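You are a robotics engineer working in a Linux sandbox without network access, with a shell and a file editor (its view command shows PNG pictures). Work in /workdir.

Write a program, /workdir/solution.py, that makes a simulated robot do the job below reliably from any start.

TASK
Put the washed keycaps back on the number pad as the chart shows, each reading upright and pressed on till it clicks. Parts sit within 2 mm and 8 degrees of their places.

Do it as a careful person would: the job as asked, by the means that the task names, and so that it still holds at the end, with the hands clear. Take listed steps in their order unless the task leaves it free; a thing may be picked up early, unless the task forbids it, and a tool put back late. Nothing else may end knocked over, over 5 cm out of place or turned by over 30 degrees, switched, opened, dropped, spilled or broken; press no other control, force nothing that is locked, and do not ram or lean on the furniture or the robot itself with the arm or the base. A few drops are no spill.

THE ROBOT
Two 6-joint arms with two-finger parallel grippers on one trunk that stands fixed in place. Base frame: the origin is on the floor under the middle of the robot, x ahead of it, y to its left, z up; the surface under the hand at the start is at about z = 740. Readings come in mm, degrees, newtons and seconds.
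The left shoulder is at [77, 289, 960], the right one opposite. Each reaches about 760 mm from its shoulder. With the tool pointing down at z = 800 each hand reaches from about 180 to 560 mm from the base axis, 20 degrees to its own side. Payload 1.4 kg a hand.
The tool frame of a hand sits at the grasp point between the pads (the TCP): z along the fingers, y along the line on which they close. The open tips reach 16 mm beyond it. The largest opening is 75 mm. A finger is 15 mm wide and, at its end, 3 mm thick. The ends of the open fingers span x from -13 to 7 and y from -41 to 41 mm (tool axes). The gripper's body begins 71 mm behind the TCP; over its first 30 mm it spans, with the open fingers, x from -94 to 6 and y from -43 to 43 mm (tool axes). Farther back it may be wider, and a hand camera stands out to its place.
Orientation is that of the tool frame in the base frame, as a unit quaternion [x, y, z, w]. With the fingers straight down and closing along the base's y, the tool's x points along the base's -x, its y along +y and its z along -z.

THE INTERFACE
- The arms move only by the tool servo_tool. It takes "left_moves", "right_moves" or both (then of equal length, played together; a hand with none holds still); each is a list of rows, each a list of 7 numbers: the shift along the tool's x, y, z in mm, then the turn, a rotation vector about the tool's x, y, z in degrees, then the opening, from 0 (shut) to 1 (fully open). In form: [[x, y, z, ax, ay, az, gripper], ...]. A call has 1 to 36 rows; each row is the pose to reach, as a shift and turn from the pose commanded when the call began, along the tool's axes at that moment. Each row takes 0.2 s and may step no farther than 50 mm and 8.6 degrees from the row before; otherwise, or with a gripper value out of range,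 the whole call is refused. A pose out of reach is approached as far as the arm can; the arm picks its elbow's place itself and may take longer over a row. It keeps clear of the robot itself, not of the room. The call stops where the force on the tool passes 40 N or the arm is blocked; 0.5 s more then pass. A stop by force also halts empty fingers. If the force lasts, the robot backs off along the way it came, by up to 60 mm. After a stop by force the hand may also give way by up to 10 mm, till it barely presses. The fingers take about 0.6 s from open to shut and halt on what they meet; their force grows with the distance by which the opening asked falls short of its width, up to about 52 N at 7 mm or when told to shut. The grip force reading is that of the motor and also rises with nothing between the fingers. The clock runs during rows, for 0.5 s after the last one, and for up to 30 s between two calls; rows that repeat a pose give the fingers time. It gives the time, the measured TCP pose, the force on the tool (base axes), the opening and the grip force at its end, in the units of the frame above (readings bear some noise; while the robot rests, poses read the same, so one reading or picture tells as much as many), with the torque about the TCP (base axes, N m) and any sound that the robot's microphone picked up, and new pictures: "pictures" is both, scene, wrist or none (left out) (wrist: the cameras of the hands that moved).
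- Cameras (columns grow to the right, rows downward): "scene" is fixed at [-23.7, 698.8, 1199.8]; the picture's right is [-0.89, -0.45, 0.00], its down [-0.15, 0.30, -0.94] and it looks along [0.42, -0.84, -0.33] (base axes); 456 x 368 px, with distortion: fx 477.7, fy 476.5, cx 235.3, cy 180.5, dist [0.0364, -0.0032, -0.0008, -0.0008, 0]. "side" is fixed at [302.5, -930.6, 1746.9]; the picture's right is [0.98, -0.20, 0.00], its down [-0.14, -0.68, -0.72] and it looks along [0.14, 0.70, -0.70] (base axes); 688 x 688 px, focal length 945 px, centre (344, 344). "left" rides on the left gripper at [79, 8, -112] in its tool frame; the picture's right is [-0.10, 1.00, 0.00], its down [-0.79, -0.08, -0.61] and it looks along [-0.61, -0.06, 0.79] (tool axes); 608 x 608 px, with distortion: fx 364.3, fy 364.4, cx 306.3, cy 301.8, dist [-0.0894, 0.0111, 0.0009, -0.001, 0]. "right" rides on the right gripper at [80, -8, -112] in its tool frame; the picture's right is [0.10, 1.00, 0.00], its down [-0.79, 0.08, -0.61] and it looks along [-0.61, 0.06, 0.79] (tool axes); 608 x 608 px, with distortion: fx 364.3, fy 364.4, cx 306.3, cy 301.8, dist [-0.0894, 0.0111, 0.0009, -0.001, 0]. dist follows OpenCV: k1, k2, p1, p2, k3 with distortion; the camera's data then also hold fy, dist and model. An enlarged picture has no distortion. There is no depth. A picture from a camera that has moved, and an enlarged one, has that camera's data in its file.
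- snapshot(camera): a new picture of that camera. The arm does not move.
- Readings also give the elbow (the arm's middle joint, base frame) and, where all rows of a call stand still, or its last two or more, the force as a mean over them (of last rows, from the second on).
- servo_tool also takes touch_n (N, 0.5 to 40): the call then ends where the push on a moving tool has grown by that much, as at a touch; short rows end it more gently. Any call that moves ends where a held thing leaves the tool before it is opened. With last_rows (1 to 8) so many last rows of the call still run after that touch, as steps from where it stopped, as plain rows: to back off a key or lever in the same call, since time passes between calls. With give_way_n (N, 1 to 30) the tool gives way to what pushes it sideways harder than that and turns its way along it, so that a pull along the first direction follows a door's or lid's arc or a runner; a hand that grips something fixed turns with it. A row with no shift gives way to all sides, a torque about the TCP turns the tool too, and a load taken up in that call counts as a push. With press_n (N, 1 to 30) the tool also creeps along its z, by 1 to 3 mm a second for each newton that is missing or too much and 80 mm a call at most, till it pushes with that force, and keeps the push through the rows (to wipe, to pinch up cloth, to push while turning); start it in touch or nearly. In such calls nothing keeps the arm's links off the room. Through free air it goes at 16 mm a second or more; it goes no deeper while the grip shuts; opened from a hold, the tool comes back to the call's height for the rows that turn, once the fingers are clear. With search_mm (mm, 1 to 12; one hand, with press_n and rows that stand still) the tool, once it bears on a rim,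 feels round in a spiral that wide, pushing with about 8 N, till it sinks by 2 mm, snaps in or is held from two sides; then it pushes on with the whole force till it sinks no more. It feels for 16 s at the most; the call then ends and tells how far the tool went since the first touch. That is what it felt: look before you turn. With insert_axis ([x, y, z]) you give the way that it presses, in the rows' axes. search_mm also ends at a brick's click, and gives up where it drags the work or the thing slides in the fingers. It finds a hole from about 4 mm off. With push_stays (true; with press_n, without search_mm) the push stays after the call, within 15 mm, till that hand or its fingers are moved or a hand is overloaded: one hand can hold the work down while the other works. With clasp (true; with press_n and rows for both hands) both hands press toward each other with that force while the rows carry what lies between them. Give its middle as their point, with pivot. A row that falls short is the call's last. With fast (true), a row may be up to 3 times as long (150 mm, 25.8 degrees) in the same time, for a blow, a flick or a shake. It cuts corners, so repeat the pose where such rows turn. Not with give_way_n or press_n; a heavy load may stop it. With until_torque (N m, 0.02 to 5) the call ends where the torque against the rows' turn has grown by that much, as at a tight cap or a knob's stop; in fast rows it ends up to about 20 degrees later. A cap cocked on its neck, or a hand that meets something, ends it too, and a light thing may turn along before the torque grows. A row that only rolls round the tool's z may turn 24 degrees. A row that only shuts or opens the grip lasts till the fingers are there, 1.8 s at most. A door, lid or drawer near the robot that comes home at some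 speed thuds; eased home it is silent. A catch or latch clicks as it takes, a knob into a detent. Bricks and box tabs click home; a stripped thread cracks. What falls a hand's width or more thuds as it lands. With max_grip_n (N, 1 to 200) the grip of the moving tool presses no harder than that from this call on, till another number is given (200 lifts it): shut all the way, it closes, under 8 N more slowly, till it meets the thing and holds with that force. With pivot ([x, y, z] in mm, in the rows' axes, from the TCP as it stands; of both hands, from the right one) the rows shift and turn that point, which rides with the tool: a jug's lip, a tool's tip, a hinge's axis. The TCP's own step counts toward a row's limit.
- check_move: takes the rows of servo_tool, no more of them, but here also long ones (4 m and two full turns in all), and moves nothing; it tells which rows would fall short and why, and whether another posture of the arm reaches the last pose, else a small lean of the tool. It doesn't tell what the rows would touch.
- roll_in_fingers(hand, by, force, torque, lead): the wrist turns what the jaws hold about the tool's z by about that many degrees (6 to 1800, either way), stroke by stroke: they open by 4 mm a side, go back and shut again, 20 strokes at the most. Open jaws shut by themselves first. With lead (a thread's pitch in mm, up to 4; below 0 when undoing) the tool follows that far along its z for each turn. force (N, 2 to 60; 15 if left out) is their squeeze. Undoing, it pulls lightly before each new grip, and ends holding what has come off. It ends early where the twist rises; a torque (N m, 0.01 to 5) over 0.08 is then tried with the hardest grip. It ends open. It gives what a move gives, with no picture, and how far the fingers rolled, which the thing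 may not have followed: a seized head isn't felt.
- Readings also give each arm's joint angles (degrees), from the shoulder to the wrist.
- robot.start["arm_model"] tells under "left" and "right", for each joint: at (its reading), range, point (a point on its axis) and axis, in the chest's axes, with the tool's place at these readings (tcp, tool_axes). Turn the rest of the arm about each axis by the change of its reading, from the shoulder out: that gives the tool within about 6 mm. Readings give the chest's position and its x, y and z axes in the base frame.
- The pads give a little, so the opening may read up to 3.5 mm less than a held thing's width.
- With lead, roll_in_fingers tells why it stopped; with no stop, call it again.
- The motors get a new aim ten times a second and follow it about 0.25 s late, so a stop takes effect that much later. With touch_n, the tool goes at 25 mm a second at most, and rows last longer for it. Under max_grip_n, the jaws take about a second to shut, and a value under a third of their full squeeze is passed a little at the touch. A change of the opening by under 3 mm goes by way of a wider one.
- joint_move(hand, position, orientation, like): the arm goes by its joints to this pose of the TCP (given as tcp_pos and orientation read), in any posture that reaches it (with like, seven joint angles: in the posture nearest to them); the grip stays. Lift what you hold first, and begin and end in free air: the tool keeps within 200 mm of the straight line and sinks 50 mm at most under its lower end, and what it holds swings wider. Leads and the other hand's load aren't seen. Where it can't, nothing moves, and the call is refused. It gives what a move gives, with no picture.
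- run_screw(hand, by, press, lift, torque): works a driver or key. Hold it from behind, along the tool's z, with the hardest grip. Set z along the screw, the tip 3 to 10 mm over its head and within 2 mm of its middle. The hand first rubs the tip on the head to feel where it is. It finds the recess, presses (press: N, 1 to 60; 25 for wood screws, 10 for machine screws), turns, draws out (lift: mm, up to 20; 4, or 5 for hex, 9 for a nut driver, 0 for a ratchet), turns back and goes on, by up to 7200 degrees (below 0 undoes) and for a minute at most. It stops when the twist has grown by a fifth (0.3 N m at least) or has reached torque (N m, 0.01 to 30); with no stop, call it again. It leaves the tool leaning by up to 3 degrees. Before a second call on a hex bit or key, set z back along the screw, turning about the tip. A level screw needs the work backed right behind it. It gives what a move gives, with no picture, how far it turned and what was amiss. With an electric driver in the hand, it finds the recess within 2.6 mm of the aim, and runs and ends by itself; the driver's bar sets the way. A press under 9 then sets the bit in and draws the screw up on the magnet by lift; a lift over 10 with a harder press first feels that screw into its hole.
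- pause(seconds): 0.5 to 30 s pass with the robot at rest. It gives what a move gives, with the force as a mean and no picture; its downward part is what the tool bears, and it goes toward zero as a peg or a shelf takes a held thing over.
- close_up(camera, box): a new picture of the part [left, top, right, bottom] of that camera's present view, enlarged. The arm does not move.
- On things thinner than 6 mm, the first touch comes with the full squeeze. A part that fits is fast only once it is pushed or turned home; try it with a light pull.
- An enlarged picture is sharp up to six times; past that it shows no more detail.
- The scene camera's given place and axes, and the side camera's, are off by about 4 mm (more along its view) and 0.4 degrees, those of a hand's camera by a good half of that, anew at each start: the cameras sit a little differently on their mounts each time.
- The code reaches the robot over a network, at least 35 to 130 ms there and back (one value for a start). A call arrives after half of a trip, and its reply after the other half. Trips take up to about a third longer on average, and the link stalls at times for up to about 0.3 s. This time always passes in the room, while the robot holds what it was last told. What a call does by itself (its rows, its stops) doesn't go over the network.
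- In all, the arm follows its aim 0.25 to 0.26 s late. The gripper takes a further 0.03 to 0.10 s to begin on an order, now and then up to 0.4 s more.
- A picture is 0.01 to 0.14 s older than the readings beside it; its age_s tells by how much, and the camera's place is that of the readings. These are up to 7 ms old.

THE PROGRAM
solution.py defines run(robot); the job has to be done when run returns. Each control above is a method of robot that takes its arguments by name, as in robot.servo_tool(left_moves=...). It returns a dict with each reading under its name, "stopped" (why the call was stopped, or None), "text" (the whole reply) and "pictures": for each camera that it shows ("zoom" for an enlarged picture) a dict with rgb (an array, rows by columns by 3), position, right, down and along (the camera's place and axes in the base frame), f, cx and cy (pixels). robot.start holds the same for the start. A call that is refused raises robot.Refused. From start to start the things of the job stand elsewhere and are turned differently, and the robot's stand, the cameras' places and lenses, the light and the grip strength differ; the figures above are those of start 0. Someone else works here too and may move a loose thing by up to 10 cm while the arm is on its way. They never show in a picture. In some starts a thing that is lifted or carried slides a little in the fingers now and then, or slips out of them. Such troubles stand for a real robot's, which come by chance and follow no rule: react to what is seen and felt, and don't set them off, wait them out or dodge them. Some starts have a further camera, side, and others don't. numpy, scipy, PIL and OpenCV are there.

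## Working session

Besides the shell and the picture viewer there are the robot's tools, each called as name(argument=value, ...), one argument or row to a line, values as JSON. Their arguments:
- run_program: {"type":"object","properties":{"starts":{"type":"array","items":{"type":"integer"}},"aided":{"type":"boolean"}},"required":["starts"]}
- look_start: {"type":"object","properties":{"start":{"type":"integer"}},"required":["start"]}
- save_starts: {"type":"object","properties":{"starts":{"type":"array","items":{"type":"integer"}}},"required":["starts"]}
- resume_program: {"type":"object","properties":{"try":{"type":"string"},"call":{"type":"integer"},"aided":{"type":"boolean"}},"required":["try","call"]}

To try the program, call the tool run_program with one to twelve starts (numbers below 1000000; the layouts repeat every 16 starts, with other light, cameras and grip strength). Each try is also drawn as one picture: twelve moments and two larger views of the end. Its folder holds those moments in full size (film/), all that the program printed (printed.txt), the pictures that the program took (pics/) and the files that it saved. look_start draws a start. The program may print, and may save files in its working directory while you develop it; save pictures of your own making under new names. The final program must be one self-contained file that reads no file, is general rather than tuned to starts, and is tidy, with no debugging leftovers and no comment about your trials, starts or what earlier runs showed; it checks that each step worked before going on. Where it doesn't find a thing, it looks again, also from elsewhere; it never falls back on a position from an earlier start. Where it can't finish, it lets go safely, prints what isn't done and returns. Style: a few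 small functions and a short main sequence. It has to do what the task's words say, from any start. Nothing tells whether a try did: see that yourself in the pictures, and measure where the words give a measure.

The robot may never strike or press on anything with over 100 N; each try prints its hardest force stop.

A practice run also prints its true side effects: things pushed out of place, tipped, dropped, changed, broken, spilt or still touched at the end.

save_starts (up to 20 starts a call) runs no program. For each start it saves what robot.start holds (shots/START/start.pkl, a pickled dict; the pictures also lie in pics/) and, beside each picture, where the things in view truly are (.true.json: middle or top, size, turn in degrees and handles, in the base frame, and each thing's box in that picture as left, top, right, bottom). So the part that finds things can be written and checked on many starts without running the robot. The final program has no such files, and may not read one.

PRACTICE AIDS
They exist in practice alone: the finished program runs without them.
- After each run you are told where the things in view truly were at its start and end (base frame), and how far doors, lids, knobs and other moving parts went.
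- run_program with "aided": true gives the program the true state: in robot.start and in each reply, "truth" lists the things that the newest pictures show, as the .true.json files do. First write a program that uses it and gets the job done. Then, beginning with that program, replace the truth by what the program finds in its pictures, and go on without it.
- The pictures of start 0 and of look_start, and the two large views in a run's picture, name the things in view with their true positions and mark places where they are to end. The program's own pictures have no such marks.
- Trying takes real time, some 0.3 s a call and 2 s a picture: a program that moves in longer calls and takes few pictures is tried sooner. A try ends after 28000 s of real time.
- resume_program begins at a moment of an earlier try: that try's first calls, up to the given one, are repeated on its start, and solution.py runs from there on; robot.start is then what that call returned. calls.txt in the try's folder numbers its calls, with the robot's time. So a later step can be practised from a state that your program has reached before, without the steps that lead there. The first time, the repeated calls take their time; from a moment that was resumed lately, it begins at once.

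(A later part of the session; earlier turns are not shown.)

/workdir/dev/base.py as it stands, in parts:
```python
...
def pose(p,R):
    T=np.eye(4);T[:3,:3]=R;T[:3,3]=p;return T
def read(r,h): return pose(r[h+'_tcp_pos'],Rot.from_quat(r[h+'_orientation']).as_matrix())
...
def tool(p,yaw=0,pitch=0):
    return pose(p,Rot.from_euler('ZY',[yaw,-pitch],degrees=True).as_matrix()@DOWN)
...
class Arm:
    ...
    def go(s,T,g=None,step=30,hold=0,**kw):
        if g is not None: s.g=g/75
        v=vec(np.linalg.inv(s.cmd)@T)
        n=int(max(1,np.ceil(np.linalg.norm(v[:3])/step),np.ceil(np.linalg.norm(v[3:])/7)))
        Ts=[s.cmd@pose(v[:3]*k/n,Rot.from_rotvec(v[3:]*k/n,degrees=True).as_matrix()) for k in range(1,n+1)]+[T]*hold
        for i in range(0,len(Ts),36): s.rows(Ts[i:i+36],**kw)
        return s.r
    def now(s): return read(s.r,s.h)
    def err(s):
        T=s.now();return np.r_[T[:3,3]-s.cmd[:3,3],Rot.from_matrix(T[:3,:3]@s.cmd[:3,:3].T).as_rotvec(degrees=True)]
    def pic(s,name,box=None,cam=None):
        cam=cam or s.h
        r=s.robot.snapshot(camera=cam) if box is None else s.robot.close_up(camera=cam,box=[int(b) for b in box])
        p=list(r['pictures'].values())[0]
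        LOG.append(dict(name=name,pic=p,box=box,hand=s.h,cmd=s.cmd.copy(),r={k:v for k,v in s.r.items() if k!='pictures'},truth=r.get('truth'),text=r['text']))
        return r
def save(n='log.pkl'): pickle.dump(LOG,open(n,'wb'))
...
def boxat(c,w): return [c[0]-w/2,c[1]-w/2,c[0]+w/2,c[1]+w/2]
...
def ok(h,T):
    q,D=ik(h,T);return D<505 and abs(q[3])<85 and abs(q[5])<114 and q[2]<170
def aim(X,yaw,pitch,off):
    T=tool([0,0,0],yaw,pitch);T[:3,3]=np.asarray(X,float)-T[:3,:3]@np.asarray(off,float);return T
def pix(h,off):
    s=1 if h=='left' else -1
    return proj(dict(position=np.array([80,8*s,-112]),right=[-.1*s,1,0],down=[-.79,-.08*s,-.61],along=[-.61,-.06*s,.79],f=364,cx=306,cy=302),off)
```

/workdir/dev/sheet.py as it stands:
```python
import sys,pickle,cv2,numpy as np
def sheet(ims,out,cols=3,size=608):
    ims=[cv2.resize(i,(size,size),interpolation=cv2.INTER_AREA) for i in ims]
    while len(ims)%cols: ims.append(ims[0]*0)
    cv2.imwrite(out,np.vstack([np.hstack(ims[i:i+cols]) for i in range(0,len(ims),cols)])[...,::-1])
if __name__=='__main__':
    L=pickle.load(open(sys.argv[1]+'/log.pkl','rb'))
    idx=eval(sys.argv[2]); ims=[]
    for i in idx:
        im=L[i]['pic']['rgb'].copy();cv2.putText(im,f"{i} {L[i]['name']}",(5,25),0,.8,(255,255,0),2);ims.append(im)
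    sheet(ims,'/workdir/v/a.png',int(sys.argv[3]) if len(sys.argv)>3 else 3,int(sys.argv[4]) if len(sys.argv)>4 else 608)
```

```bash
cd /workdir; cat > dev/pad0.py <<'EOF'
import sys;sys.path.insert(0,'/workdir/dev')
from base import *
import cv2
from scipy import ndimage as ndi
from scipy.optimize import least_squares
PITCH=19.0
G=np.array([[(c-1.5)*PITCH,(1.5-r)*PITCH,0] for r in range(4) for c in range(4) if not(c==3 and r>=2)]+[[1.5*PITCH,-PITCH,0]])
def camT(p):
    R=np.c_[p['right'],p['down'],p['along']];return pose(p['position'],Rot.from_matrix(R).as_matrix())
def K(p): return np.array([[p['f'],0,p['cx']],[0,p.get('fy',p['f']),p['cy']],[0,0,1]])
def crosses(p):
    im=cv2.GaussianBlur(p['rgb'].astype(np.float32),(0,0),.7)
    red=(im[...,0]-im[...,1:].max(2))
    m=(red>25)&(im[...,1]<im[...,2]*1.5+10)
    lab,n=ndi.label(ndi.binary_closing(m,iterations=2));out=[]
    for i in range(1,n+1):
        b=(lab==i)
        if b.sum()<200: continue
        hull=cv2.convexHull(np.argwhere(b)[:,::-1].astype(np.int32));H=np.zeros(m.shape,np.uint8);cv2.fillConvexPoly(H,hull,1)
        H=cv2.erode(H,np.ones((3,3)))>0
        d=H&(red<.5*np.median(red[b]));l2,n2=ndi.label(d)
        if n2==0: continue
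        s=np.bincount(l2.ravel())[1:];k=s.argmax()+1
        if s.max()<20: continue
        out.append(np.argwhere(l2==k).mean(0)[::-1])
    return np.array(out)
def prj(p,T,X):
    Y=X@T[:3,:3].T+T[:3,3];return Y[:,:2]/Y[:,2:]*p['f']+[p['cx'],p['cy']]
def padpose(p,Tw):
    T=np.linalg.inv(camT(p))@Tw;c=crosses(p);u=prj(p,T,G)
    best=None
    for a in c:
        for b in u:
            d=np.linalg.norm((u+a-b)[None]-c[:,None],axis=2).min(1);s=np.minimum(d,20).sum()
            if best is None or s<best[0]: best=(s,a-b)
    u=u+best[1]
    for thr in (20,8,3):
        D=np.linalg.norm(u[None]-c[:,None],axis=2);j=D.argmin(1);k=D.min(1)<thr
        f=lambda v:(prj(p,T@pose(v[:3],Rot.from_rotvec(v[3:],degrees=True).as_matrix()),G[j[k]])-c[k]).ravel()
        r=least_squares(f,np.zeros(6),loss='soft_l1',f_scale=.5);v=r.x;T=T@pose(v[:3],Rot.from_rotvec(v[3:],degrees=True).as_matrix());u=prj(p,T,G)
    return T,k.sum(),np.sqrt((r.fun**2).mean())
if __name__=='__main__':
    L=pickle.load(open(sys.argv[1]+'/log.pkl','rb'))
    Tw=pose(eval(sys.argv[2]),Rot.from_euler('z',-90,degrees=True).as_matrix())
    for e in L:
        p=e['pic'];T,n,rms=padpose(p,Tw)
        Rd=read(e['r'],e['hand']);X=np.linalg.inv(Rd)@camT(p)
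        if 'X0' not in dir(): X0=X
        Rd=camT(p)@np.linalg.inv(X0)
        true=Tw@np.linalg.inv(T)@np.linalg.inv(X0)
        print(f"{e['name']:9}",n,f'{rms:.2f}','read-cmd',Rd[:3,3]-e['cmd'][:3,3],'true',true[:3,3],'true-read',true[:3,3]-Rd[:3,3],Rot.from_matrix(true[:3,:3]@Rd[:3,:3].T).as_rotvec(degrees=True))
EOF
python3 dev/pad0.py runs/006_start0 "[479,0,771]"
```

```text
pose      10 0.15 read-cmd [-1.    1.4   0.37] true [467.31  13.52 814.57] true-read [ 5.91 12.12 -4.23] [-3.28  1.44  4.09]
pose      10 0.11 read-cmd [-1.02  0.98 -1.38] true [460.31  11.3  808.17] true-read [ 6.92 10.32 -5.27] [-4.06  1.55  3.62]
pose      10 0.15 read-cmd [-0.61  0.19  0.38] true [466.45  20.4  813.84] true-read [ 5.97  9.88 -3.33] [-3.48  2.47  3.68]
pose      8 0.12 read-cmd [1.46 0.82 0.18] true [458.81   7.53 815.22] true-read [-11.5   13.82  -4.66] [-2.71  0.58  4.19]
pose      7 0.12 read-cmd [ 0.26 -0.55 -1.59] true [447.6   -0.82 807.  ] true-read [-11.52  13.84  -6.23] [-3.5   0.05  3.65]
pose      10 0.11 read-cmd [0.92 0.95 0.79] true [468.63 -13.56 816.06] true-read [-11.28  -2.11  -4.42] [-1.86 -0.1   4.05]
pose      9 0.16 read-cmd [-0.33  0.03 -0.62] true [467.17 -25.97 809.07] true-read [-11.51  -1.41  -5.13] [-1.82 -0.87  3.53]
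pose      10 0.13 read-cmd [1.56 0.83 0.98] true [469.48 -13.29 816.47] true-read [-11.07  -1.72  -4.2 ] [-1.85 -0.07  4.14]
pose      10 0.10 read-cmd [-0.14  0.14 -0.39] true [469.48  10.5  813.87] true-read [ 7.22 10.37 -4.16] [-3.39  1.48  3.83]
step0 1   10 0.10 read-cmd [-0.18  0.14  0.23] true [470.05  10.88 814.43] true-read [ 6.83 10.74 -4.23] [-3.29  1.53  3.95]
step0 2   10 0.09 read-cmd [0.65 0.26 1.25] true [471.27  11.87 815.45] true-read [ 6.22 11.61 -4.23] [-3.37  1.54  4.05]
step0 3   10 0.12 read-cmd [0.36 0.35 0.96] true [471.8   12.17 815.31] true-read [ 6.04 11.82 -4.08] [-3.25  1.53  4.04]
step0 4   10 0.08 read-cmd [0.38 0.3  0.81] true [472.78  12.48 814.99] true-read [ 6.   12.18 -4.25] [-3.31  1.57  4.1 ]
step0 5   10 0.07 read-cmd [-0.26  0.58  0.54] true [473.19  12.74 814.59] true-read [ 6.05 12.17 -4.38] [-3.28  1.48  4.06]
step0 4   10 0.12 read-cmd [0.27 0.45 0.21] true [472.73  12.39 814.26] true-read [ 6.05 11.94 -4.37] [-3.3   1.61  4.11]
step0 3   10 0.08 read-cmd [-0.18 -0.07 -0.66] true [471.43  11.4  812.93] true-read [ 6.21 11.46 -4.84] [-3.37  1.59  4.05]
step0 2   10 0.13 read-cmd [-0.77 -0.22 -0.6 ] true [470.42  10.56 813.03] true-read [ 6.8  10.78 -4.79] [-3.35  1.55  3.93]
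step0 1   10 0.15 read-cmd [-0.41  0.13 -1.57] true [469.91  10.23 812.23] true-read [ 6.92 10.1  -4.64] [-3.39  1.64  3.93]
step0 0   10 0.10 read-cmd [ 0.02 -0.13 -1.3 ] true [469.41   9.89 812.3 ] true-read [ 6.99 10.02 -4.83] [-3.42  1.63  3.9 ]
step0 -1  10 0.12 read-cmd [-0.74 -0.45 -1.71] true [467.84   9.38 812.17] true-read [ 7.18  9.83 -4.55] [-3.39  1.62  3.86]
step0 -2  10 0.09 read-cmd [-0.46 -0.29 -1.84] true [467.03   9.55 812.13] true-read [ 7.09  9.84 -4.46] [-3.43  1.66  3.89]
step0 -3  10 0.17 read-cmd [ 0.16 -0.91 -1.79] true [466.52   9.11 811.95] true-read [ 6.96 10.02 -4.68] [-3.35  1.6   3.89]
step0 0   10 0.10 read-cmd [ 0.45 -0.56 -0.21] true [469.04  11.11 814.  ] true-read [ 6.19 11.67 -4.22] [-3.39  1.51  4.04]
step1 1   10 0.12 read-cmd [ 0.35 -0.37  0.3 ] true [469.54  11.4  814.53] true-read [ 6.79 10.78 -4.2 ] [-3.3   1.49  3.98]
step1 2   10 0.11 read-cmd [1.18 0.55 1.08] true [470.88  12.76 815.16] true-read [ 7.3  10.21 -4.35] [-3.38  1.57  3.86]
step1 3   10 0.13 read-cmd [ 0.75 -0.12  0.24] true [470.49  13.24 814.59] true-read [ 7.34 10.36 -4.08] [-3.44  1.59  3.87]
step1 4   10 0.09 read-cmd [ 0.34 -0.02  1.25] true [470.24  13.85 815.06] true-read [ 7.5   9.87 -4.61] [-3.33  1.55  3.88]
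step1 5   10 0.14 read-cmd [-0.24 -0.53  1.1 ] true [469.65  14.38 815.09] true-read [ 7.49  9.91 -4.43] [-3.39  1.57  3.88]
step1 4   10 0.15 read-cmd [-0.24  0.48  1.1 ] true [469.62  14.43 815.09] true-read [ 7.46  9.95 -4.44] [-3.41  1.53  3.87]
step1 3   10 0.13 read-cmd [-1.   -0.24 -0.32] true [468.39  13.44 813.26] true-read [ 6.99 10.67 -4.85] [-3.36  1.62  3.95]
step1 2   10 0.11 read-cmd [-1.04 -0.43 -0.31] true [467.88  12.98 813.22] true-read [ 6.51 11.42 -4.9 ] [-3.38  1.51  4.01]
step1 1   10 0.10 read-cmd [-1.04 -0.27 -1.32] true [467.17  12.39 812.36] true-read [ 5.81 11.66 -4.75] [-3.35  1.59  4.11]
step1 0   10 0.09 read-cmd [-1.4  -0.79 -1.16] true [466.71  11.32 812.32] true-read [ 5.71 12.11 -4.94] [-3.25  1.65  4.14]
step1 -1  10 0.09 read-cmd [-0.87 -0.35 -0.92] true [467.43  10.68 812.85] true-read [ 5.9  12.04 -4.66] [-3.42  1.59  4.15]
step1 -2  10 0.12 read-cmd [-0.74 -0.46 -1.16] true [467.55   9.58 812.59] true-read [ 5.88 12.04 -4.68] [-3.4   1.56  4.11]
step1 -3  10 0.12 read-cmd [-0.72 -0.49 -2.03] true [467.3    8.42 811.82] true-read [ 5.61 11.92 -4.58] [-3.38  1.61  4.09]
step1 0   10 0.09 read-cmd [ 0.27  0.02 -0.26] true [469.56  10.25 814.03] true-read [ 6.89 10.23 -4.14] [-3.36  1.54  3.89]
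step2 1   10 0.11 read-cmd [-0.37 -0.54 -0.81] true [468.97   9.7  813.81] true-read [ 6.94 10.24 -4.81] [-3.28  1.58  3.91]
step2 2   10 0.15 read-cmd [-0.63 -0.38 -1.12] true [469.01   9.78 814.43] true-read [ 7.24 10.15 -4.88] [-3.4   1.54  3.89]
step2 3   10 0.12 read-cmd [ 0.7   0.04 -0.09] true [470.05  10.66 816.71] true-read [ 6.94 10.62 -4.63] [-3.41  1.59  3.91]
step2 4   10 0.14 read-cmd [ 0.47 -0.19 -0.84] true [469.75  10.42 816.65] true-read [ 6.88 10.61 -4.93] [-3.39  1.56  3.9 ]
step2 5   10 0.15 read-cmd [-0.67 -0.21 -1.3 ] true [469.03  10.01 817.39] true-read [ 7.3  10.23 -4.75] [-3.31  1.55  3.86]
step2 4   10 0.10 read-cmd [-0.69 -0.49 -0.64] true [468.88   9.98 817.25] true-read [ 7.17 10.47 -4.53] [-3.35  1.59  3.91]
step2 3   10 0.10 read-cmd [-1.48 -0.56 -0.6 ] true [468.27   9.65 816.24] true-read [ 7.35 10.21 -4.59] [-3.43  1.59  3.87]
step2 2   10 0.14 read-cmd [-1.27 -0.53 -0.09] true [468.51   9.76 816.29] true-read [ 7.38 10.29 -4.05] [-3.3   1.51  3.91]
step2 1   10 0.12 read-cmd [-1.2  -0.74 -0.25] true [468.28   9.67 814.76] true-read [ 7.08 10.41 -4.41] [-3.36  1.55  3.87]
step2 0   10 0.12 read-cmd [-0.91 -0.7   0.02] true [468.54   9.85 814.33] true-read [ 7.05 10.55 -4.12] [-3.27  1.5   3.89]
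step2 -1  10 0.10 read-cmd [-0.91 -0.7   1.02] true [468.55   9.9  814.28] true-read [ 7.07 10.6  -4.17] [-3.3   1.48  3.91]
step2 -2  10 0.11 read-cmd [-0.81  0.09  0.43] true [468.97  10.29 812.9 ] true-read [ 7.38 10.19 -3.96] [-3.36  1.49  3.84]
step2 -3  10 0.13 read-cmd [-0.67 -0.34  0.99] true [468.71  10.1  812.02] true-read [ 6.98 10.44 -4.4 ] [-3.41  1.6   3.91]
step2 0   10 0.15 read-cmd [-0.58 -0.59 -1.23] true [468.56   9.95 812.33] true-read [ 6.74 10.54 -4.87] [-3.39  1.56  3.91]
dither    10 0.13 read-cmd [-0.27 -0.63 -0.41] true [468.99   9.61 810.83] true-read [ 6.04 11.61 -4.44] [-3.36  1.56  4.07]
dither    10 0.16 read-cmd [-0.32  0.37 -0.04] true [466.26  12.44 816.56] true-read [ 7.09 10.19 -4.3 ] [-3.38  1.58  3.93]
dither    10 0.10 read-cmd [-0.16 -0.32  0.27] true [469.25  12.41 814.58] true-read [ 6.36 11.35 -4.37] [-3.41  1.59  4.  ]
dither    10 0.11 read-cmd [-0.26  0.45  0.16] true [471.38  13.22 811.35] true-read [ 6.63 10.88 -4.26] [-3.28  1.59  4.02]
dither    10 0.12 read-cmd [-0.94 -0.11 -0.94] true [469.84   8.58 814.28] true-read [ 6.23 11.48 -4.59] [-3.34  1.59  4.03]
dither    10 0.12 read-cmd [-0.2  -0.37 -0.26] true [466.78  12.66 814.38] true-read [ 6.52 10.85 -4.04] [-3.38  1.58  3.96]
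dither    10 0.13 read-cmd [-0.08  0.17 -0.37] true [467.33  11.26 810.86] true-read [ 6.21 11.56 -4.37] [-3.36  1.51  4.02]
dither    10 0.14 read-cmd [-0.65  0.22 -0.  ] true [466.17  11.92 815.29] true-read [ 6.67 10.67 -4.02] [-3.32  1.64  4.03]
dither    10 0.11 read-cmd [-1.    0.65 -0.97] true [469.07  10.28 816.08] true-read [ 6.98 10.33 -4.36] [-3.25  1.55  3.97]
dither    10 0.10 read-cmd [-0.05 -0.77  0.14] true [471.17  12.12 814.74] true-read [ 5.93 11.78 -4.73] [-3.38  1.62  4.09]
```

```bash
cd /workdir; cat > dev/e4.py <<'EOF'
def run(robot):
    A={h:Arm(robot,h) for h in ('left','right')}
    things={t['name']:t for t in robot.start['truth']}
    A['left'].go(tool([280,400,950]))
    for h in ('right','left'):
        a=A[h]
        for n,t in things.items():
            if 'keycap' not in n or (t['centre'][1]>0)!=(h=='left'): continue
            X=np.array(t['centre'],float)
            az=np.degrees(np.arctan2(X[1]-(300 if h=='left' else -300),X[0]-60))
            for yaw,off in ((az+70,[40,0,55]),(az,[0,0,55]),(az-60,[20,0,55])):
                for pitch in (0,10,20,30,40,50):
                    T=aim(X,yaw,pitch,off);T[2,3]=max(T[2,3],805)
                    if ok(h,T):break
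                else: print('skip',n);continue
                if (T@[80,0,-112,1])[0]<190: print('near',n);continue
                a.cmd=a.now();a.go(T,step=48)
                if abs(a.err()).max()>5: print(n,a.err())
                if yaw==az: a.pic('wide')
                a.pic(n,boxat(pix(h,(np.linalg.inv(T)@[*X,1])[:3]),160 if 'enter' in n else 120))
        a.go(tool([300,250 if h=='left' else -250,850]))
        for g in (75,50,30,15,0):
            a.go(a.cmd,g=g,hold=3);a.pic('tips',boxat(pix(h,[0,0,12]),230 if g>30 else 110))
        a.go(tool([280,400 if h=='left' else -400,950]),g=75)
    save()
EOF
cat dev/base.py dev/e4.py > solution.py
```

```text
(no output)
```

run_program(
  starts=[14,7],
  aided=true,
)

```text
start 14: the program ran to its end; ended at 150 s after 117 calls; force stops 0; side effects: none; picture: runs/007_start14/film.png
truly, at the start (base frame, mm): seven keycap middle [276.0, 18.0, 753.0], turned -103.0 degrees; eight keycap middle [243.0, -60.0, 753.0], turned -97.0 degrees; nine keycap middle [597.0, -8.0, 748.0], turned -163.0 degrees; minus keycap middle [594.0, 66.0, 749.0], turned 61.0 degrees; four keycap middle [230.0, -200.0, 753.0], turned -10.0 degrees; five keycap middle [492.0, 31.0, 753.0], turned -138.0 degrees; six keycap middle [545.0, -22.0, 753.0], turned 157.0 degrees; plus keycap middle [551.0, -162.0, 753.0], turned 160.0 degrees; one keycap middle [430.0, -261.0, 753.0], turned -171.0 degrees; two keycap middle [317.0, 131.0, 753.0], turned -165.0 degrees; three keycap middle [509.0, -19.0, 753.0], turned 7.0 degrees; enter keycap middle [585.0, 159.0, 753.0], turned 50.0 degrees; zero keycap middle [579.0, -229.0, 753.0], turned 129.0 degrees; percent keycap middle [288.0, -247.0, 753.0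], turned 80.0 degrees; point keycap middle [384.0, 52.0, 753.0], turned 6.0 degrees; green work board middle [404.0, -50.0, 746.0], turned -90.0 degrees
truly, at the end (base frame, mm): seven keycap middle [276.0, 18.0, 753.0], turned -103.0 degrees; eight keycap middle [243.0, -60.0, 753.0], turned -97.0 degrees; nine keycap middle [597.0, -8.0, 748.0], turned -163.0 degrees; minus keycap middle [594.0, 66.0, 749.0], turned 61.0 degrees; four keycap middle [230.0, -200.0, 753.0], turned -10.0 degrees; five keycap middle [492.0, 31.0, 753.0], turned -138.0 degrees; six keycap middle [545.0, -22.0, 753.0], turned 157.0 degrees; plus keycap middle [551.0, -162.0, 753.0], turned 160.0 degrees; one keycap middle [430.0, -261.0, 753.0], turned -171.0 degrees; two keycap middle [317.0, 131.0, 753.0], turned -165.0 degrees; three keycap middle [509.0, -19.0, 753.0], turned 7.0 degrees; enter keycap middle [585.0, 159.0, 753.0], turned 50.0 degrees; zero keycap middle [579.0, -229.0, 753.0], turned 129.0 degrees; percent keycap middle [288.0, -247.0, 753.0], turned 80.0 degrees; point keycap middle [384.0, 52.0, 753.0], turned 6.0 degrees; green work board middle [404.0, -50.0, 746.0], turned -90.0 degrees
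eight keycap [  8.09 -12.77  18.8    0.06   0.1  -14.28]
near eight keycap
skip nine keycap
skip nine keycap
four keycap [ 9.17  4.87  3.1   1.04  0.18 -2.6 ]
near four keycap
near four keycap
seven keycap [ 0.64 -1.    5.7  -0.47  0.04 -0.43]
skip minus keycap

start 7: the program ran to its end; ended at 154 s after 122 calls; force stops 0; side effects: none; picture: runs/007_start7/film.png
truly, at the start (base frame, mm): seven keycap middle [473.0, -177.0, 753.0], turned 121.0 degrees; eight keycap middle [389.0, -35.0, 753.0], turned 10.0 degrees; nine keycap middle [559.0, -39.0, 753.0], turned -21.0 degrees; minus keycap middle [513.0, 80.0, 753.0], turned -58.0 degrees; four keycap middle [292.0, -306.0, 753.0], turned 20.0 degrees; five keycap middle [528.0, -252.0, 753.0], turned -11.0 degrees; six keycap middle [519.0, -326.0, 753.0], turned 177.0 degrees; plus keycap middle [660.0, -195.0, 745.0], turned -174.0 degrees; one keycap middle [333.0, -187.0, 753.0], turned 179.0 degrees; two keycap middle [556.0, -151.0, 753.0], turned -146.0 degrees; three keycap middle [423.0, -179.0, 753.0], turned 170.0 degrees; enter keycap middle [323.0, -58.0, 753.0], turned 109.0 degrees; zero keycap middle [640.0, -146.0, 750.0], turned -105.0 degrees; percent keycap middle [445.0, 134.0, 753.0], turned 163.0 degrees; point keycap middle [359.0, -106.0, 753.0], turned 32.0 degrees; green work board middle [454.0, -100.0, 746.0], turned -90.0 degrees
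truly, at the end (base frame, mm): seven keycap middle [473.0, -177.0, 753.0], turned 121.0 degrees; eight keycap middle [389.0, -35.0, 753.0], turned 10.0 degrees; nine keycap middle [559.0, -39.0, 753.0], turned -21.0 degrees; minus keycap middle [513.0, 80.0, 753.0], turned -58.0 degrees; four keycap middle [292.0, -306.0, 753.0], turned 20.0 degrees; five keycap middle [528.0, -252.0, 753.0], turned -11.0 degrees; six keycap middle [519.0, -326.0, 753.0], turned 177.0 degrees; plus keycap middle [660.0, -195.0, 745.0], turned -174.0 degrees; one keycap middle [333.0, -187.0, 753.0], turned 179.0 degrees; two keycap middle [556.0, -151.0, 753.0], turned -146.0 degrees; three keycap middle [423.0, -179.0, 753.0], turned 170.0 degrees; enter keycap middle [323.0, -58.0, 753.0], turned 109.0 degrees; zero keycap middle [640.0, -146.0, 750.0], turned -105.0 degrees; percent keycap middle [445.0, 134.0, 753.0], turned 163.0 degrees; point keycap middle [359.0, -106.0, 753.0], turned 32.0 degrees; green work board middle [454.0, -100.0, 746.0], turned -90.0 degrees
skip nine keycap
skip plus keycap
skip plus keycap
skip zero keycap
```

```bash
cd /workdir; python3 - <<'EOF'
import sys;sys.path.insert(0,'dev')
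from sheet import *
ims=[]
for run,names in (('007_start14',['nine','minus','enter']),('007_start7',['plus','zero','enter'])):
    L=pickle.load(open(f'runs/{run}/log.pkl','rb'))
    for i,e in enumerate(L):
        if e['name'].split()[0] in names:
            im=e['pic']['rgb'].copy();cv2.putText(im,f"{i} {e['name']}",(5,25),0,.8,(255,255,0),2);ims.append(im)
sheet(ims[:12],'v/a.png',4,480)
EOF
```

```text
(no output)
```

View /workdir/v/a.png

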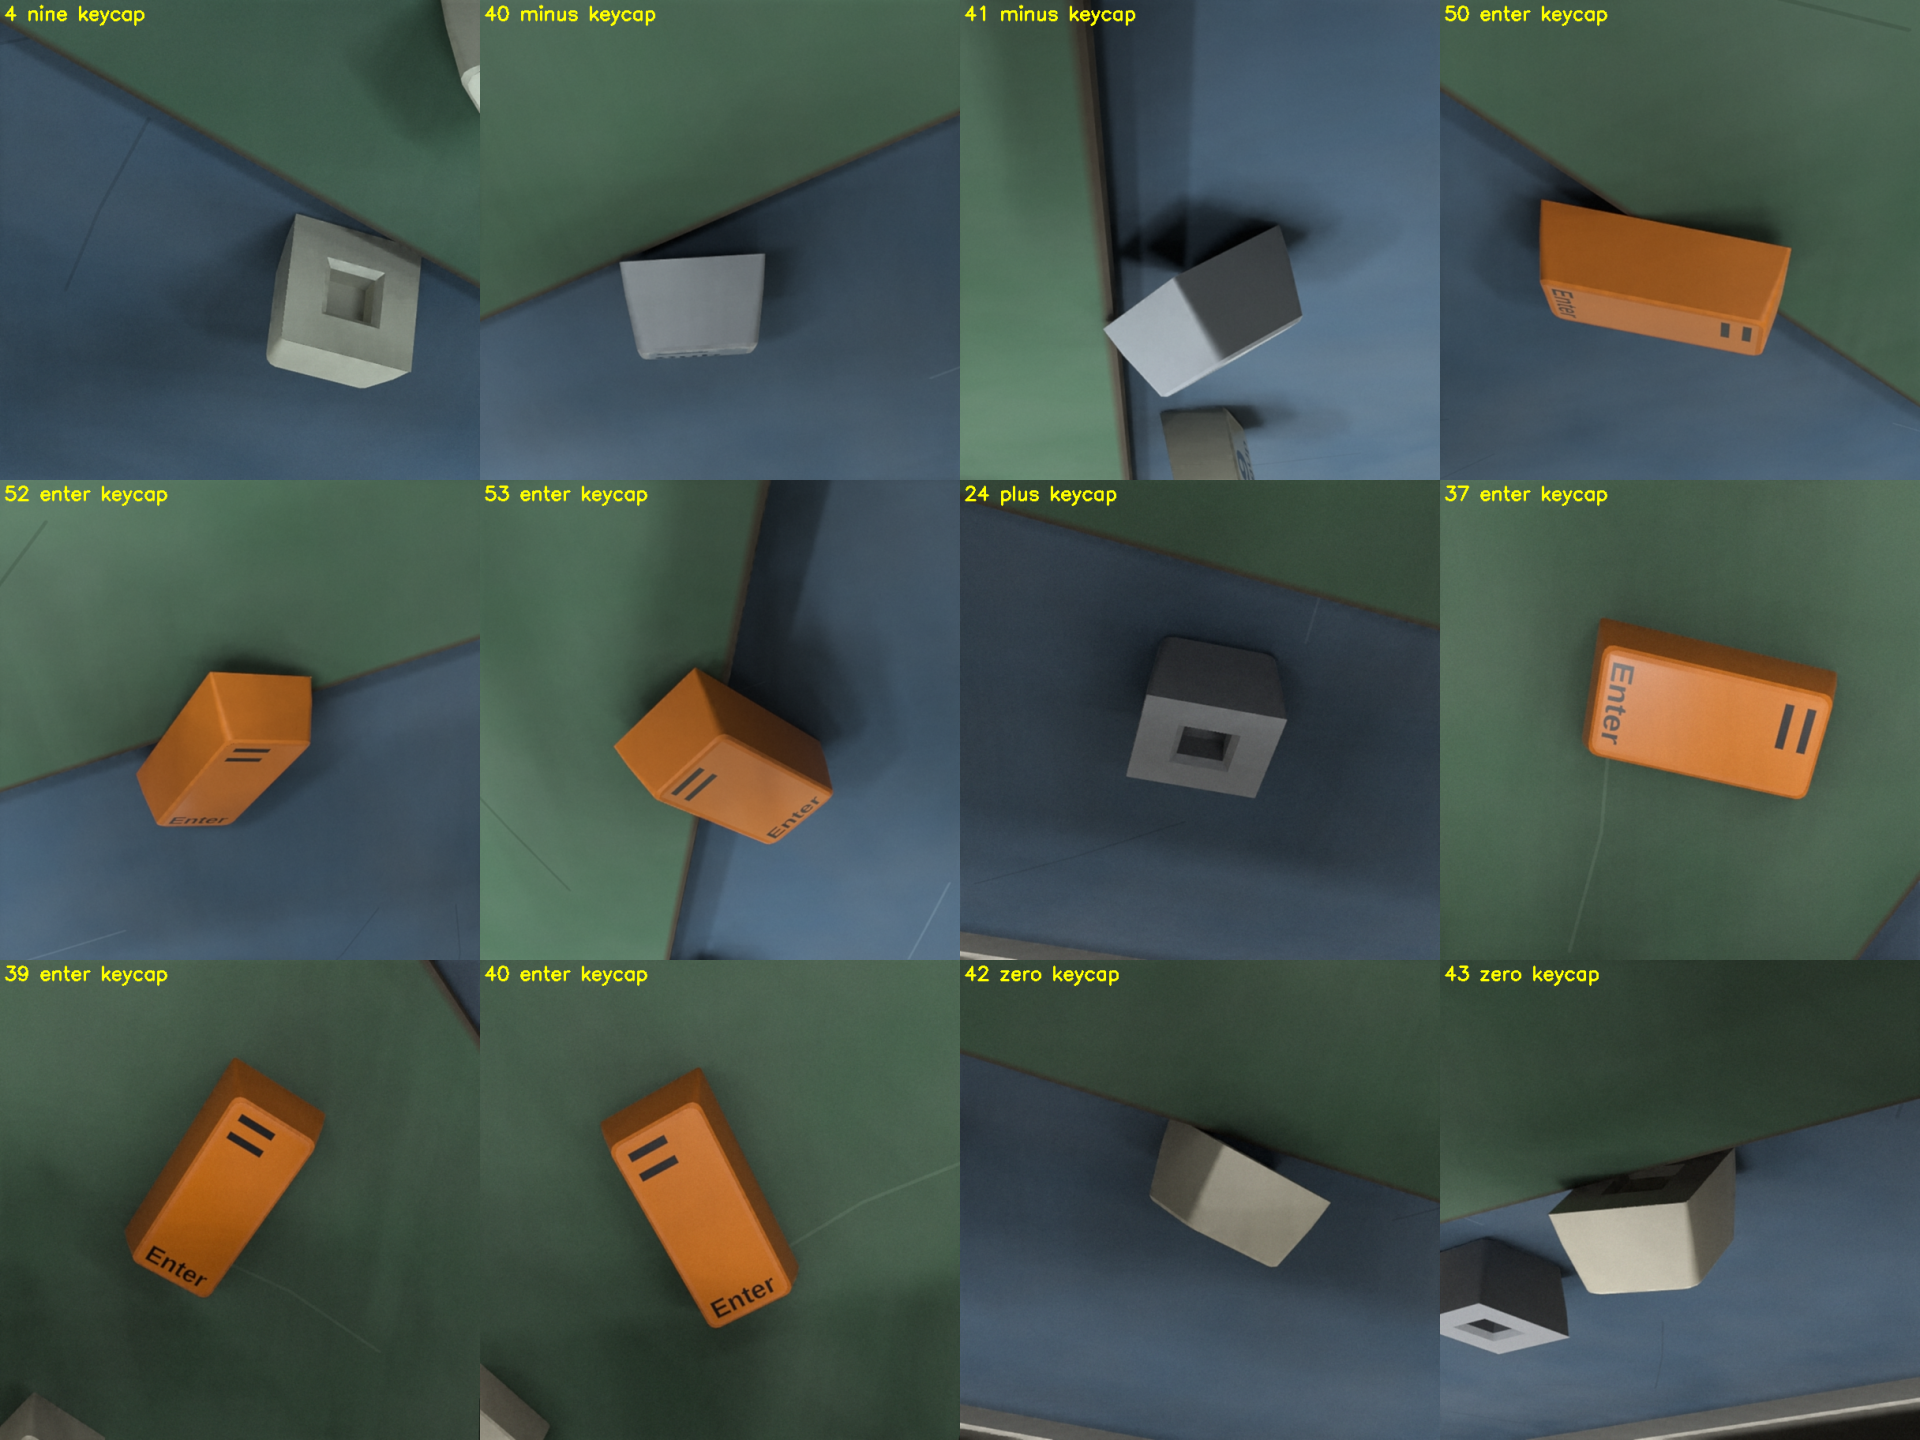

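```bash
cd /workdir; python3 - <<'EOF'
import sys;sys.path.insert(0,'dev')
from sheet import *
A=pickle.load(open('runs/007_start14/log.pkl','rb'));B=pickle.load(open('runs/007_start7/log.pkl','rb'))
def w(rgb):
    f=cv2.GaussianBlur(rgb.astype(np.float32),(0,0),1)+4
    q=np.log(f[...,0]/f[...,1]);q-=np.percentile(q,25)
    return np.dstack([np.clip(q*500+40,0,255).astype(np.uint8)]*3)
ims=[A[40]['pic']['rgb'][290:490,170:370],B[43]['pic']['rgb'][220:460,135:375]]
wides=[e for e in A+B if e['name']=='wide']
ims+= [w(e['pic']['rgb']) for e in (A[4],A[41],B[24],B[43])]
for e in (wides[2],wides[14],wides[20]): ims+=[e['pic']['rgb'],w(e['pic']['rgb'])]
ims=[cv2.resize(i,(608,608),interpolation=cv2.INTER_CUBIC) for i in ims]
sheet(ims,'v/a.png',4,480)
EOF
```

```text
(no output)
```

View /workdir/v/a.png

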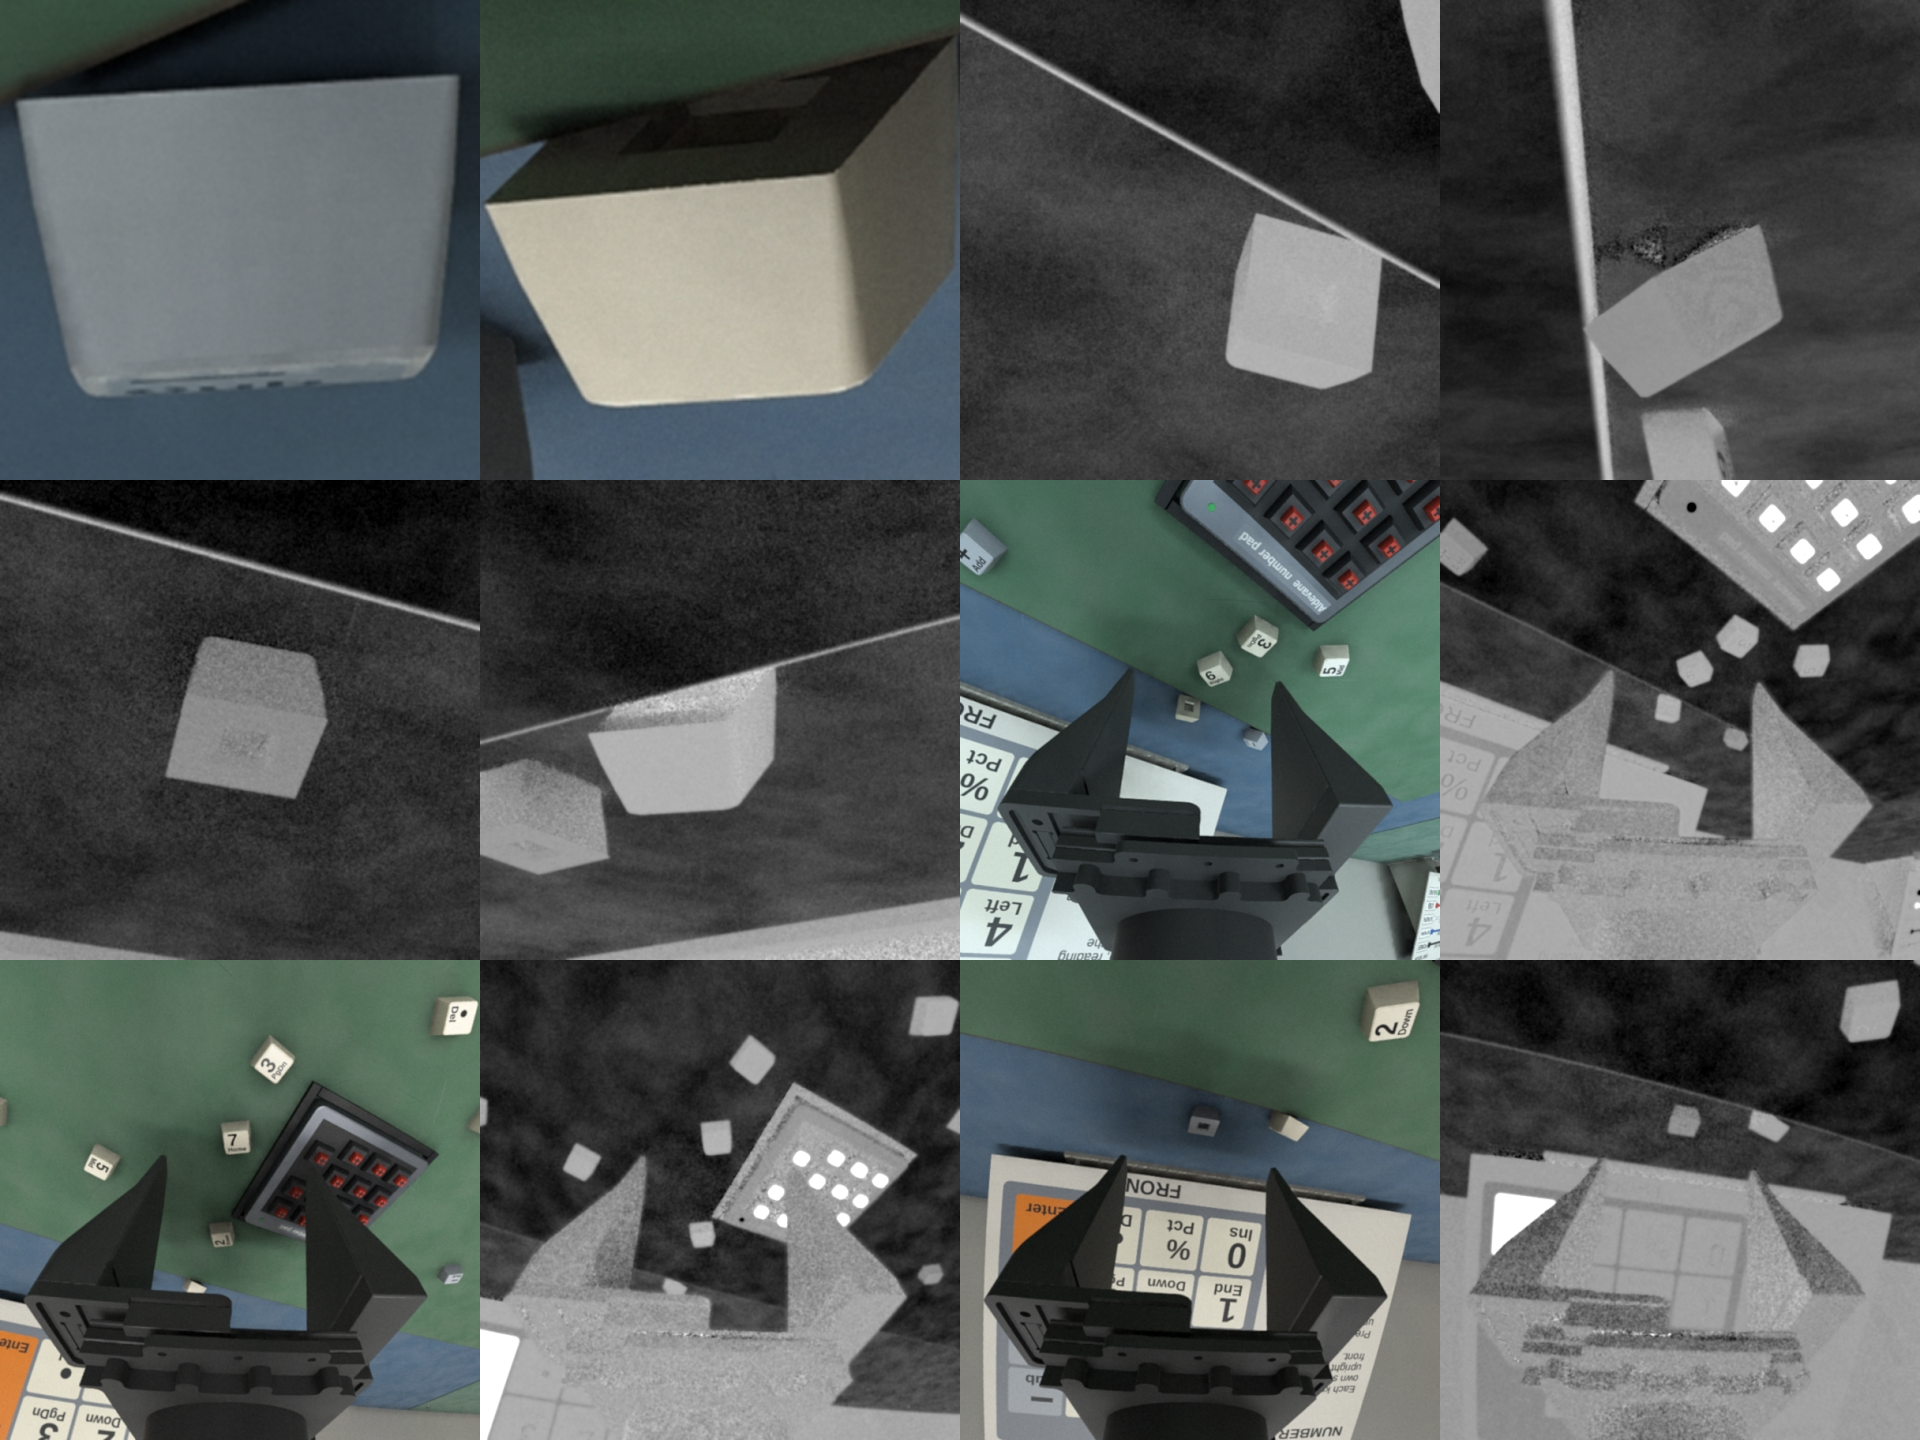

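```bash
cd /workdir; cat > dev/vis0.py <<'EOF'
import sys;sys.path.insert(0,'/workdir/dev')
from base import *
from pad0 import camT
import cv2
from scipy import ndimage as ndi
inv=np.linalg.inv
GEO=dict(top=7.25,r=1.2,h=11.0,base=9.0)
def step(v): return pose(v[:3],Rot.from_rotvec(v[3:],degrees=True).as_matrix())
def apply(T,X): return np.asarray(X)@T[:3,:3].T+T[:3,3]
def project(p,X): return X[...,:2]/X[...,2:]*p['f']+[p['cx'],p['cy']]
def corners(long):
    s=np.array([[1,1],[-1,1],[-1,-1],[1,-1]]);e=np.array([0,9.5*long])
    a=np.radians(np.arange(4)[:,None]*90+[0,30,60,90]).ravel()
    top=np.repeat(s,4,0)*(GEO['top']-GEO['r']+e)+GEO['r']*np.c_[np.cos(a),np.sin(a)]
    return np.r_[np.c_[s*(GEO['base']+e),np.zeros(4)],np.c_[top,np.full(16,GEO['h'])]]
def split(segs,length=1.0):
    out=[]
    for a,b in segs:
        P=np.linspace(a,b,int(np.ceil(np.linalg.norm(b-a)/length))+1);out.append(np.stack([P[:-1],P[1:]],1))
    return np.concatenate(out)
def cap_edges(T,long):
    V=corners(long);C=apply(T,V);eye=inv(T)[:3,3]
    loops=[cv2.convexHull((C[:,:2]/C[:,2:]).astype(np.float32),returnPoints=False).ravel()]
    if eye[2]>GEO['h']+.15*np.linalg.norm(eye): loops.append(np.arange(4,20))
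    if eye[2]<-.15*np.linalg.norm(eye): loops.append(np.arange(4))
    pairs=sorted({tuple(sorted(e)) for l in loops for e in zip(l,np.roll(l,1))})
    S=split(V[np.array(pairs)]);return S,np.zeros(len(S))
def prep(p):
    if 'soft' not in p: p['soft']=cv2.GaussianBlur(p['rgb'].astype(np.float32),(0,0),1.0)
    return p
def search(p,T,S,sign,reach):
    uv=project(p,apply(T,S));mid=uv.mean(1);t=uv[:,1]-uv[:,0];n=np.c_[t[:,1],-t[:,0]];n/=np.linalg.norm(n,axis=1,keepdims=True)
    s=np.arange(-reach-2,reach+3)
    pts=(mid[:,None]+s[:,None]*n[:,None]).astype(np.float32)
    prof=cv2.remap(p['soft'],pts[...,0],pts[...,1],cv2.INTER_LINEAR,borderMode=cv2.BORDER_REPLICATE)
    d=prof[:,2:]-prof[:,:-2]
    g=np.where(sign[:,None]==0,np.linalg.norm(d,axis=2),sign[:,None]*d[...,0]*1.7)
    peak=(g[:,1:-1]>=g[:,:-2])&(g[:,1:-1]>g[:,2:])
    sc=np.where(peak,g[:,1:-1],0)*np.exp(-(s[2:-2]/reach)**2)
    k=sc.argmax(1)+1;i=np.arange(len(k));a,b,c=g[i,k-1],g[i,k],g[i,k+1]
    off=s[k+1]+np.clip(.5*(c-a)/np.maximum(2*b-a-c,1e-3),-.5,.5)
    return off,n,sc.max(1)>4
def jac(p,T,X,n):
    C=apply(T,X);g=np.c_[n,-(n*C[:,:2]).sum(1)/C[:,2]]*p['f']/C[:,2:]@T[:3,:3]
    return np.c_[g,np.cross(X,g)*np.pi/180]
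def fit(p,T,model,reaches=(8,5,3,2,2)):
    for reach in reaches:
        S,sign=model(T);off,n,found=search(p,T,S,sign,reach);J=jac(p,T,S.mean(1),n);v=np.zeros(6)
        for _ in range(5):
            w=found/(1+((off-J@v)/(reach/4))**2)**2
            v=np.linalg.solve((J.T*w)@J+1e-3*np.eye(6),(J.T*w)@off)
        T=T@step(v)
    res=off-J@v
    return T,np.mean(found*np.exp(-(res/.8)**2)),res[found]
def blobs(p,size):
    f=prep(p)['soft']+4;q=np.log(f[...,0]/f[...,1]);q=cv2.GaussianBlur(q,(0,0),1)
    green=(f[...,1]>f[...,2]*1.05)&(q<-.15);blue=(f[...,2]>f[...,1]*1.1)&(q<-.12)
    bg=np.median(q[green]) if green.mean()>.03 else np.median(q[blue])-.06
    m=(q>bg+.17).astype(np.uint8)
    k=int(size*.25)|1
    o=cv2.morphologyEx(m,cv2.MORPH_OPEN,cv2.getStructuringElement(cv2.MORPH_ELLIPSE,(k,k)))
    return [c[:,0] for c in cv2.findContours(o,cv2.RETR_EXTERNAL,cv2.CHAIN_APPROX_NONE)[0] if .3<cv2.contourArea(c)/size**2<4]
def rectify(p,T,long,res=20,half=8):
    hy=half+9.5*long
    x,y=np.meshgrid((np.arange(2*half*res)+.5)/res-half,hy-(np.arange(int(2*hy*res))+.5)/res)
    uv=project(p,apply(T,np.dstack([x,y,x*0+GEO['h']]))).astype(np.float32)
    return cv2.remap(p['rgb'],uv[...,0],uv[...,1],cv2.INTER_CUBIC)
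EOF
cat > dev/geo.py <<'EOF'
from vis0 import *
import json,glob
items=[]
for run,s in (('007_start14',14),('007_start7',7),('005_start6',6)):
    L=pickle.load(open(f'runs/{run}/log.pkl','rb'))
    th={t['name']:t for f in glob.glob(f'shots/{s}/pics/*.true.json') for t in json.load(open(f))['things']}
    for i,e in enumerate(L):
        if 'keycap' not in e['name'] or th[e['name']]['tilt']: continue
        t=th[e['name']];p=prep(e['pic']);long='enter' in e['name']
        Tw=pose([*t['centre'][:2],t['foot_top_z'][0]],Rot.from_euler('z',t['yaw'],degrees=True).as_matrix())
        T=inv(camT(p))@Tw;size=18*p['f']/T[2,3]
        if size<50: continue
        u=project(p,apply(T,[0,0,5]));B=blobs(p,size)
        B=[b for b in B if b.min()>3 and b.max()<604]
        if not B: continue
        b=min(B,key=lambda b:np.linalg.norm(b.mean(0)-u))
        if np.linalg.norm(b.mean(0)-u)>1.4*size: continue
        for _ in range(3):
            h=cv2.convexHull(project(p,apply(T,corners(long))).astype(np.float32))
            M=cv2.moments(h);N=cv2.moments(b);T[:3,3]*=np.sqrt(M['m00']/N['m00'])
            T[:2,3]+=(np.array([N['m10'],N['m01']])/N['m00']-np.array([M['m10'],M['m01']])/M['m00'])*T[2,3]/p['f']
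        T,sc,res=fit(p,T,lambda T:cap_edges(T,long),(10,8,5,3,2,2))
        items.append(dict(run=run,i=i,e=e,T=T,Tw=Tw,long=long,sc=sc))
print(np.array([it['sc'] for it in items]))
good=[it for it in items if it['sc']>.5]
def total(sel):
    s=0
    for it in sel:
        it['T'],it['sc'],res=fit(it['e']['pic'],it['T'],lambda T:cap_edges(T,it['long']),(3,2));s+=np.mean(np.minimum(res**2,.5))
    return s/len(sel)
for rep in range(3):
  for k,d in (('top',.05),('h',.15),('r',.3)):
    x0=GEO[k];y=[]
    for dx in (-d,0,d): GEO[k]=x0+dx;y.append(total(good))
    c=y[0]-2*y[1]+y[2]
    GEO[k]=x0+(np.clip(d*(y[0]-y[2])/(2*c),-2*d,2*d) if c>0 else d*np.sign(y[0]-y[2]));print(k,GEO[k],np.sqrt(y))
total(items);print(np.array([it['sc'] for it in items]))
for it in items: it['e']['pic'].pop('soft')
pickle.dump((items,GEO),open('dev/items.pkl','wb'))
EOF
time python3 dev/geo.py
```

```text
[0.5  0.84 0.48 0.64 0.52 0.65 0.73 0.79 0.58 0.6  0.74 0.61 0.7  0.48 0.62 0.76 0.63 0.71 0.6  0.73 0.64 0.75 0.77 0.68 0.57 0.67 0.59 0.66 0.71 0.57 0.6  0.71 0.65 0.62 0.56 0.79 0.53 0.64 0.5
 0.67 0.82 0.77 0.6  0.56 0.66 0.58 0.59 0.58 0.57 0.75 0.62 0.6  0.51 0.69 0.63 0.78 0.53 0.63 0.78 0.69 0.68 0.64 0.6  0.57 0.46 0.73 0.71 0.83 0.71 0.68 0.75 0.64 0.62 0.73 0.64 0.77 0.68 0.77
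 0.73 0.81 0.66 0.76 0.56 0.61 0.82 0.65 0.56 0.8  0.65 0.57]
top 7.28249874875321 [0.41 0.41 0.41]
h 10.85 [0.4  0.41 0.41]
r 1.7999999999999998 [0.41 0.4  0.39]
top 7.33249874875321 [0.41 0.41 0.4 ]
h 10.890622213142354 [0.4 0.4 0.4]
r 1.5679095282896711 [0.39 0.4  0.42]
top 7.348441177397574 [0.4  0.39 0.39]
h 10.92824623984715 [0.39 0.39 0.39]
r 1.5114584788544796 [0.39 0.39 0.4 ]
[0.53 0.78 0.52 0.69 0.6  0.74 0.69 0.77 0.68 0.7  0.69 0.69 0.68 0.45 0.66 0.74 0.69 0.69 0.64 0.75 0.72 0.69 0.76 0.75 0.75 0.67 0.77 0.68 0.74 0.76 0.66 0.75 0.77 0.68 0.65 0.79 0.59 0.68 0.5
 0.69 0.79 0.72 0.69 0.71 0.68 0.66 0.78 0.69 0.67 0.77 0.68 0.67 0.55 0.78 0.7  0.78 0.64 0.69 0.78 0.72 0.83 0.79 0.68 0.66 0.47 0.78 0.64 0.8  0.69 0.78 0.71 0.81 0.72 0.72 0.69 0.73 0.7  0.75
 0.72 0.81 0.71 0.83 0.61 0.64 0.79 0.7  0.6  0.78 0.55 0.65]
numpy/_core/fromnumeric.py:3860: RuntimeWarning: Mean of empty slice.
  return _methods._mean(a, axis=axis, dtype=dtype,
numpy/_core/_methods.py:144: RuntimeWarning: invalid value encountered in divide
  ret = ret.dtype.type(ret / rcount)

real	0m11.008s
user	0m9.981s
sys	0m1.055s
```

```bash
cd /workdir; cat > dev/t.py <<'EOF'
from vis0 import *
from sheet import sheet
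items,G=pickle.load(open('dev/items.pkl','rb'));GEO.update(G)
ims=[]
for k in (0,1,13,38,60,73):
    it=items[k];p=prep(it['e']['pic']);T=it['T'];S,sg=cap_edges(T,it['long']);off,n,f=search(p,T,S,sg,3)
    u=project(p,apply(T,S.mean(1)));lo=u.min(0)-15;z=640/((u.max(0)-u.min(0)).max()+30)
    im=cv2.warpAffine(p['rgb'],np.array([[z,0,-lo[0]*z],[0,z,-lo[1]*z]]),(640,640),flags=cv2.INTER_CUBIC)
    for a,o,nn in zip(u,off,n):
        A=(a-lo)*z;cv2.line(im,tuple(A.round().astype(int)),tuple((A+nn*o*15).round().astype(int)),(255,0,0),1)
    ims.append(im)
sheet(ims,'v/a.png',3,640)
EOF
python3 dev/t.py
```

```text
(no output)
```

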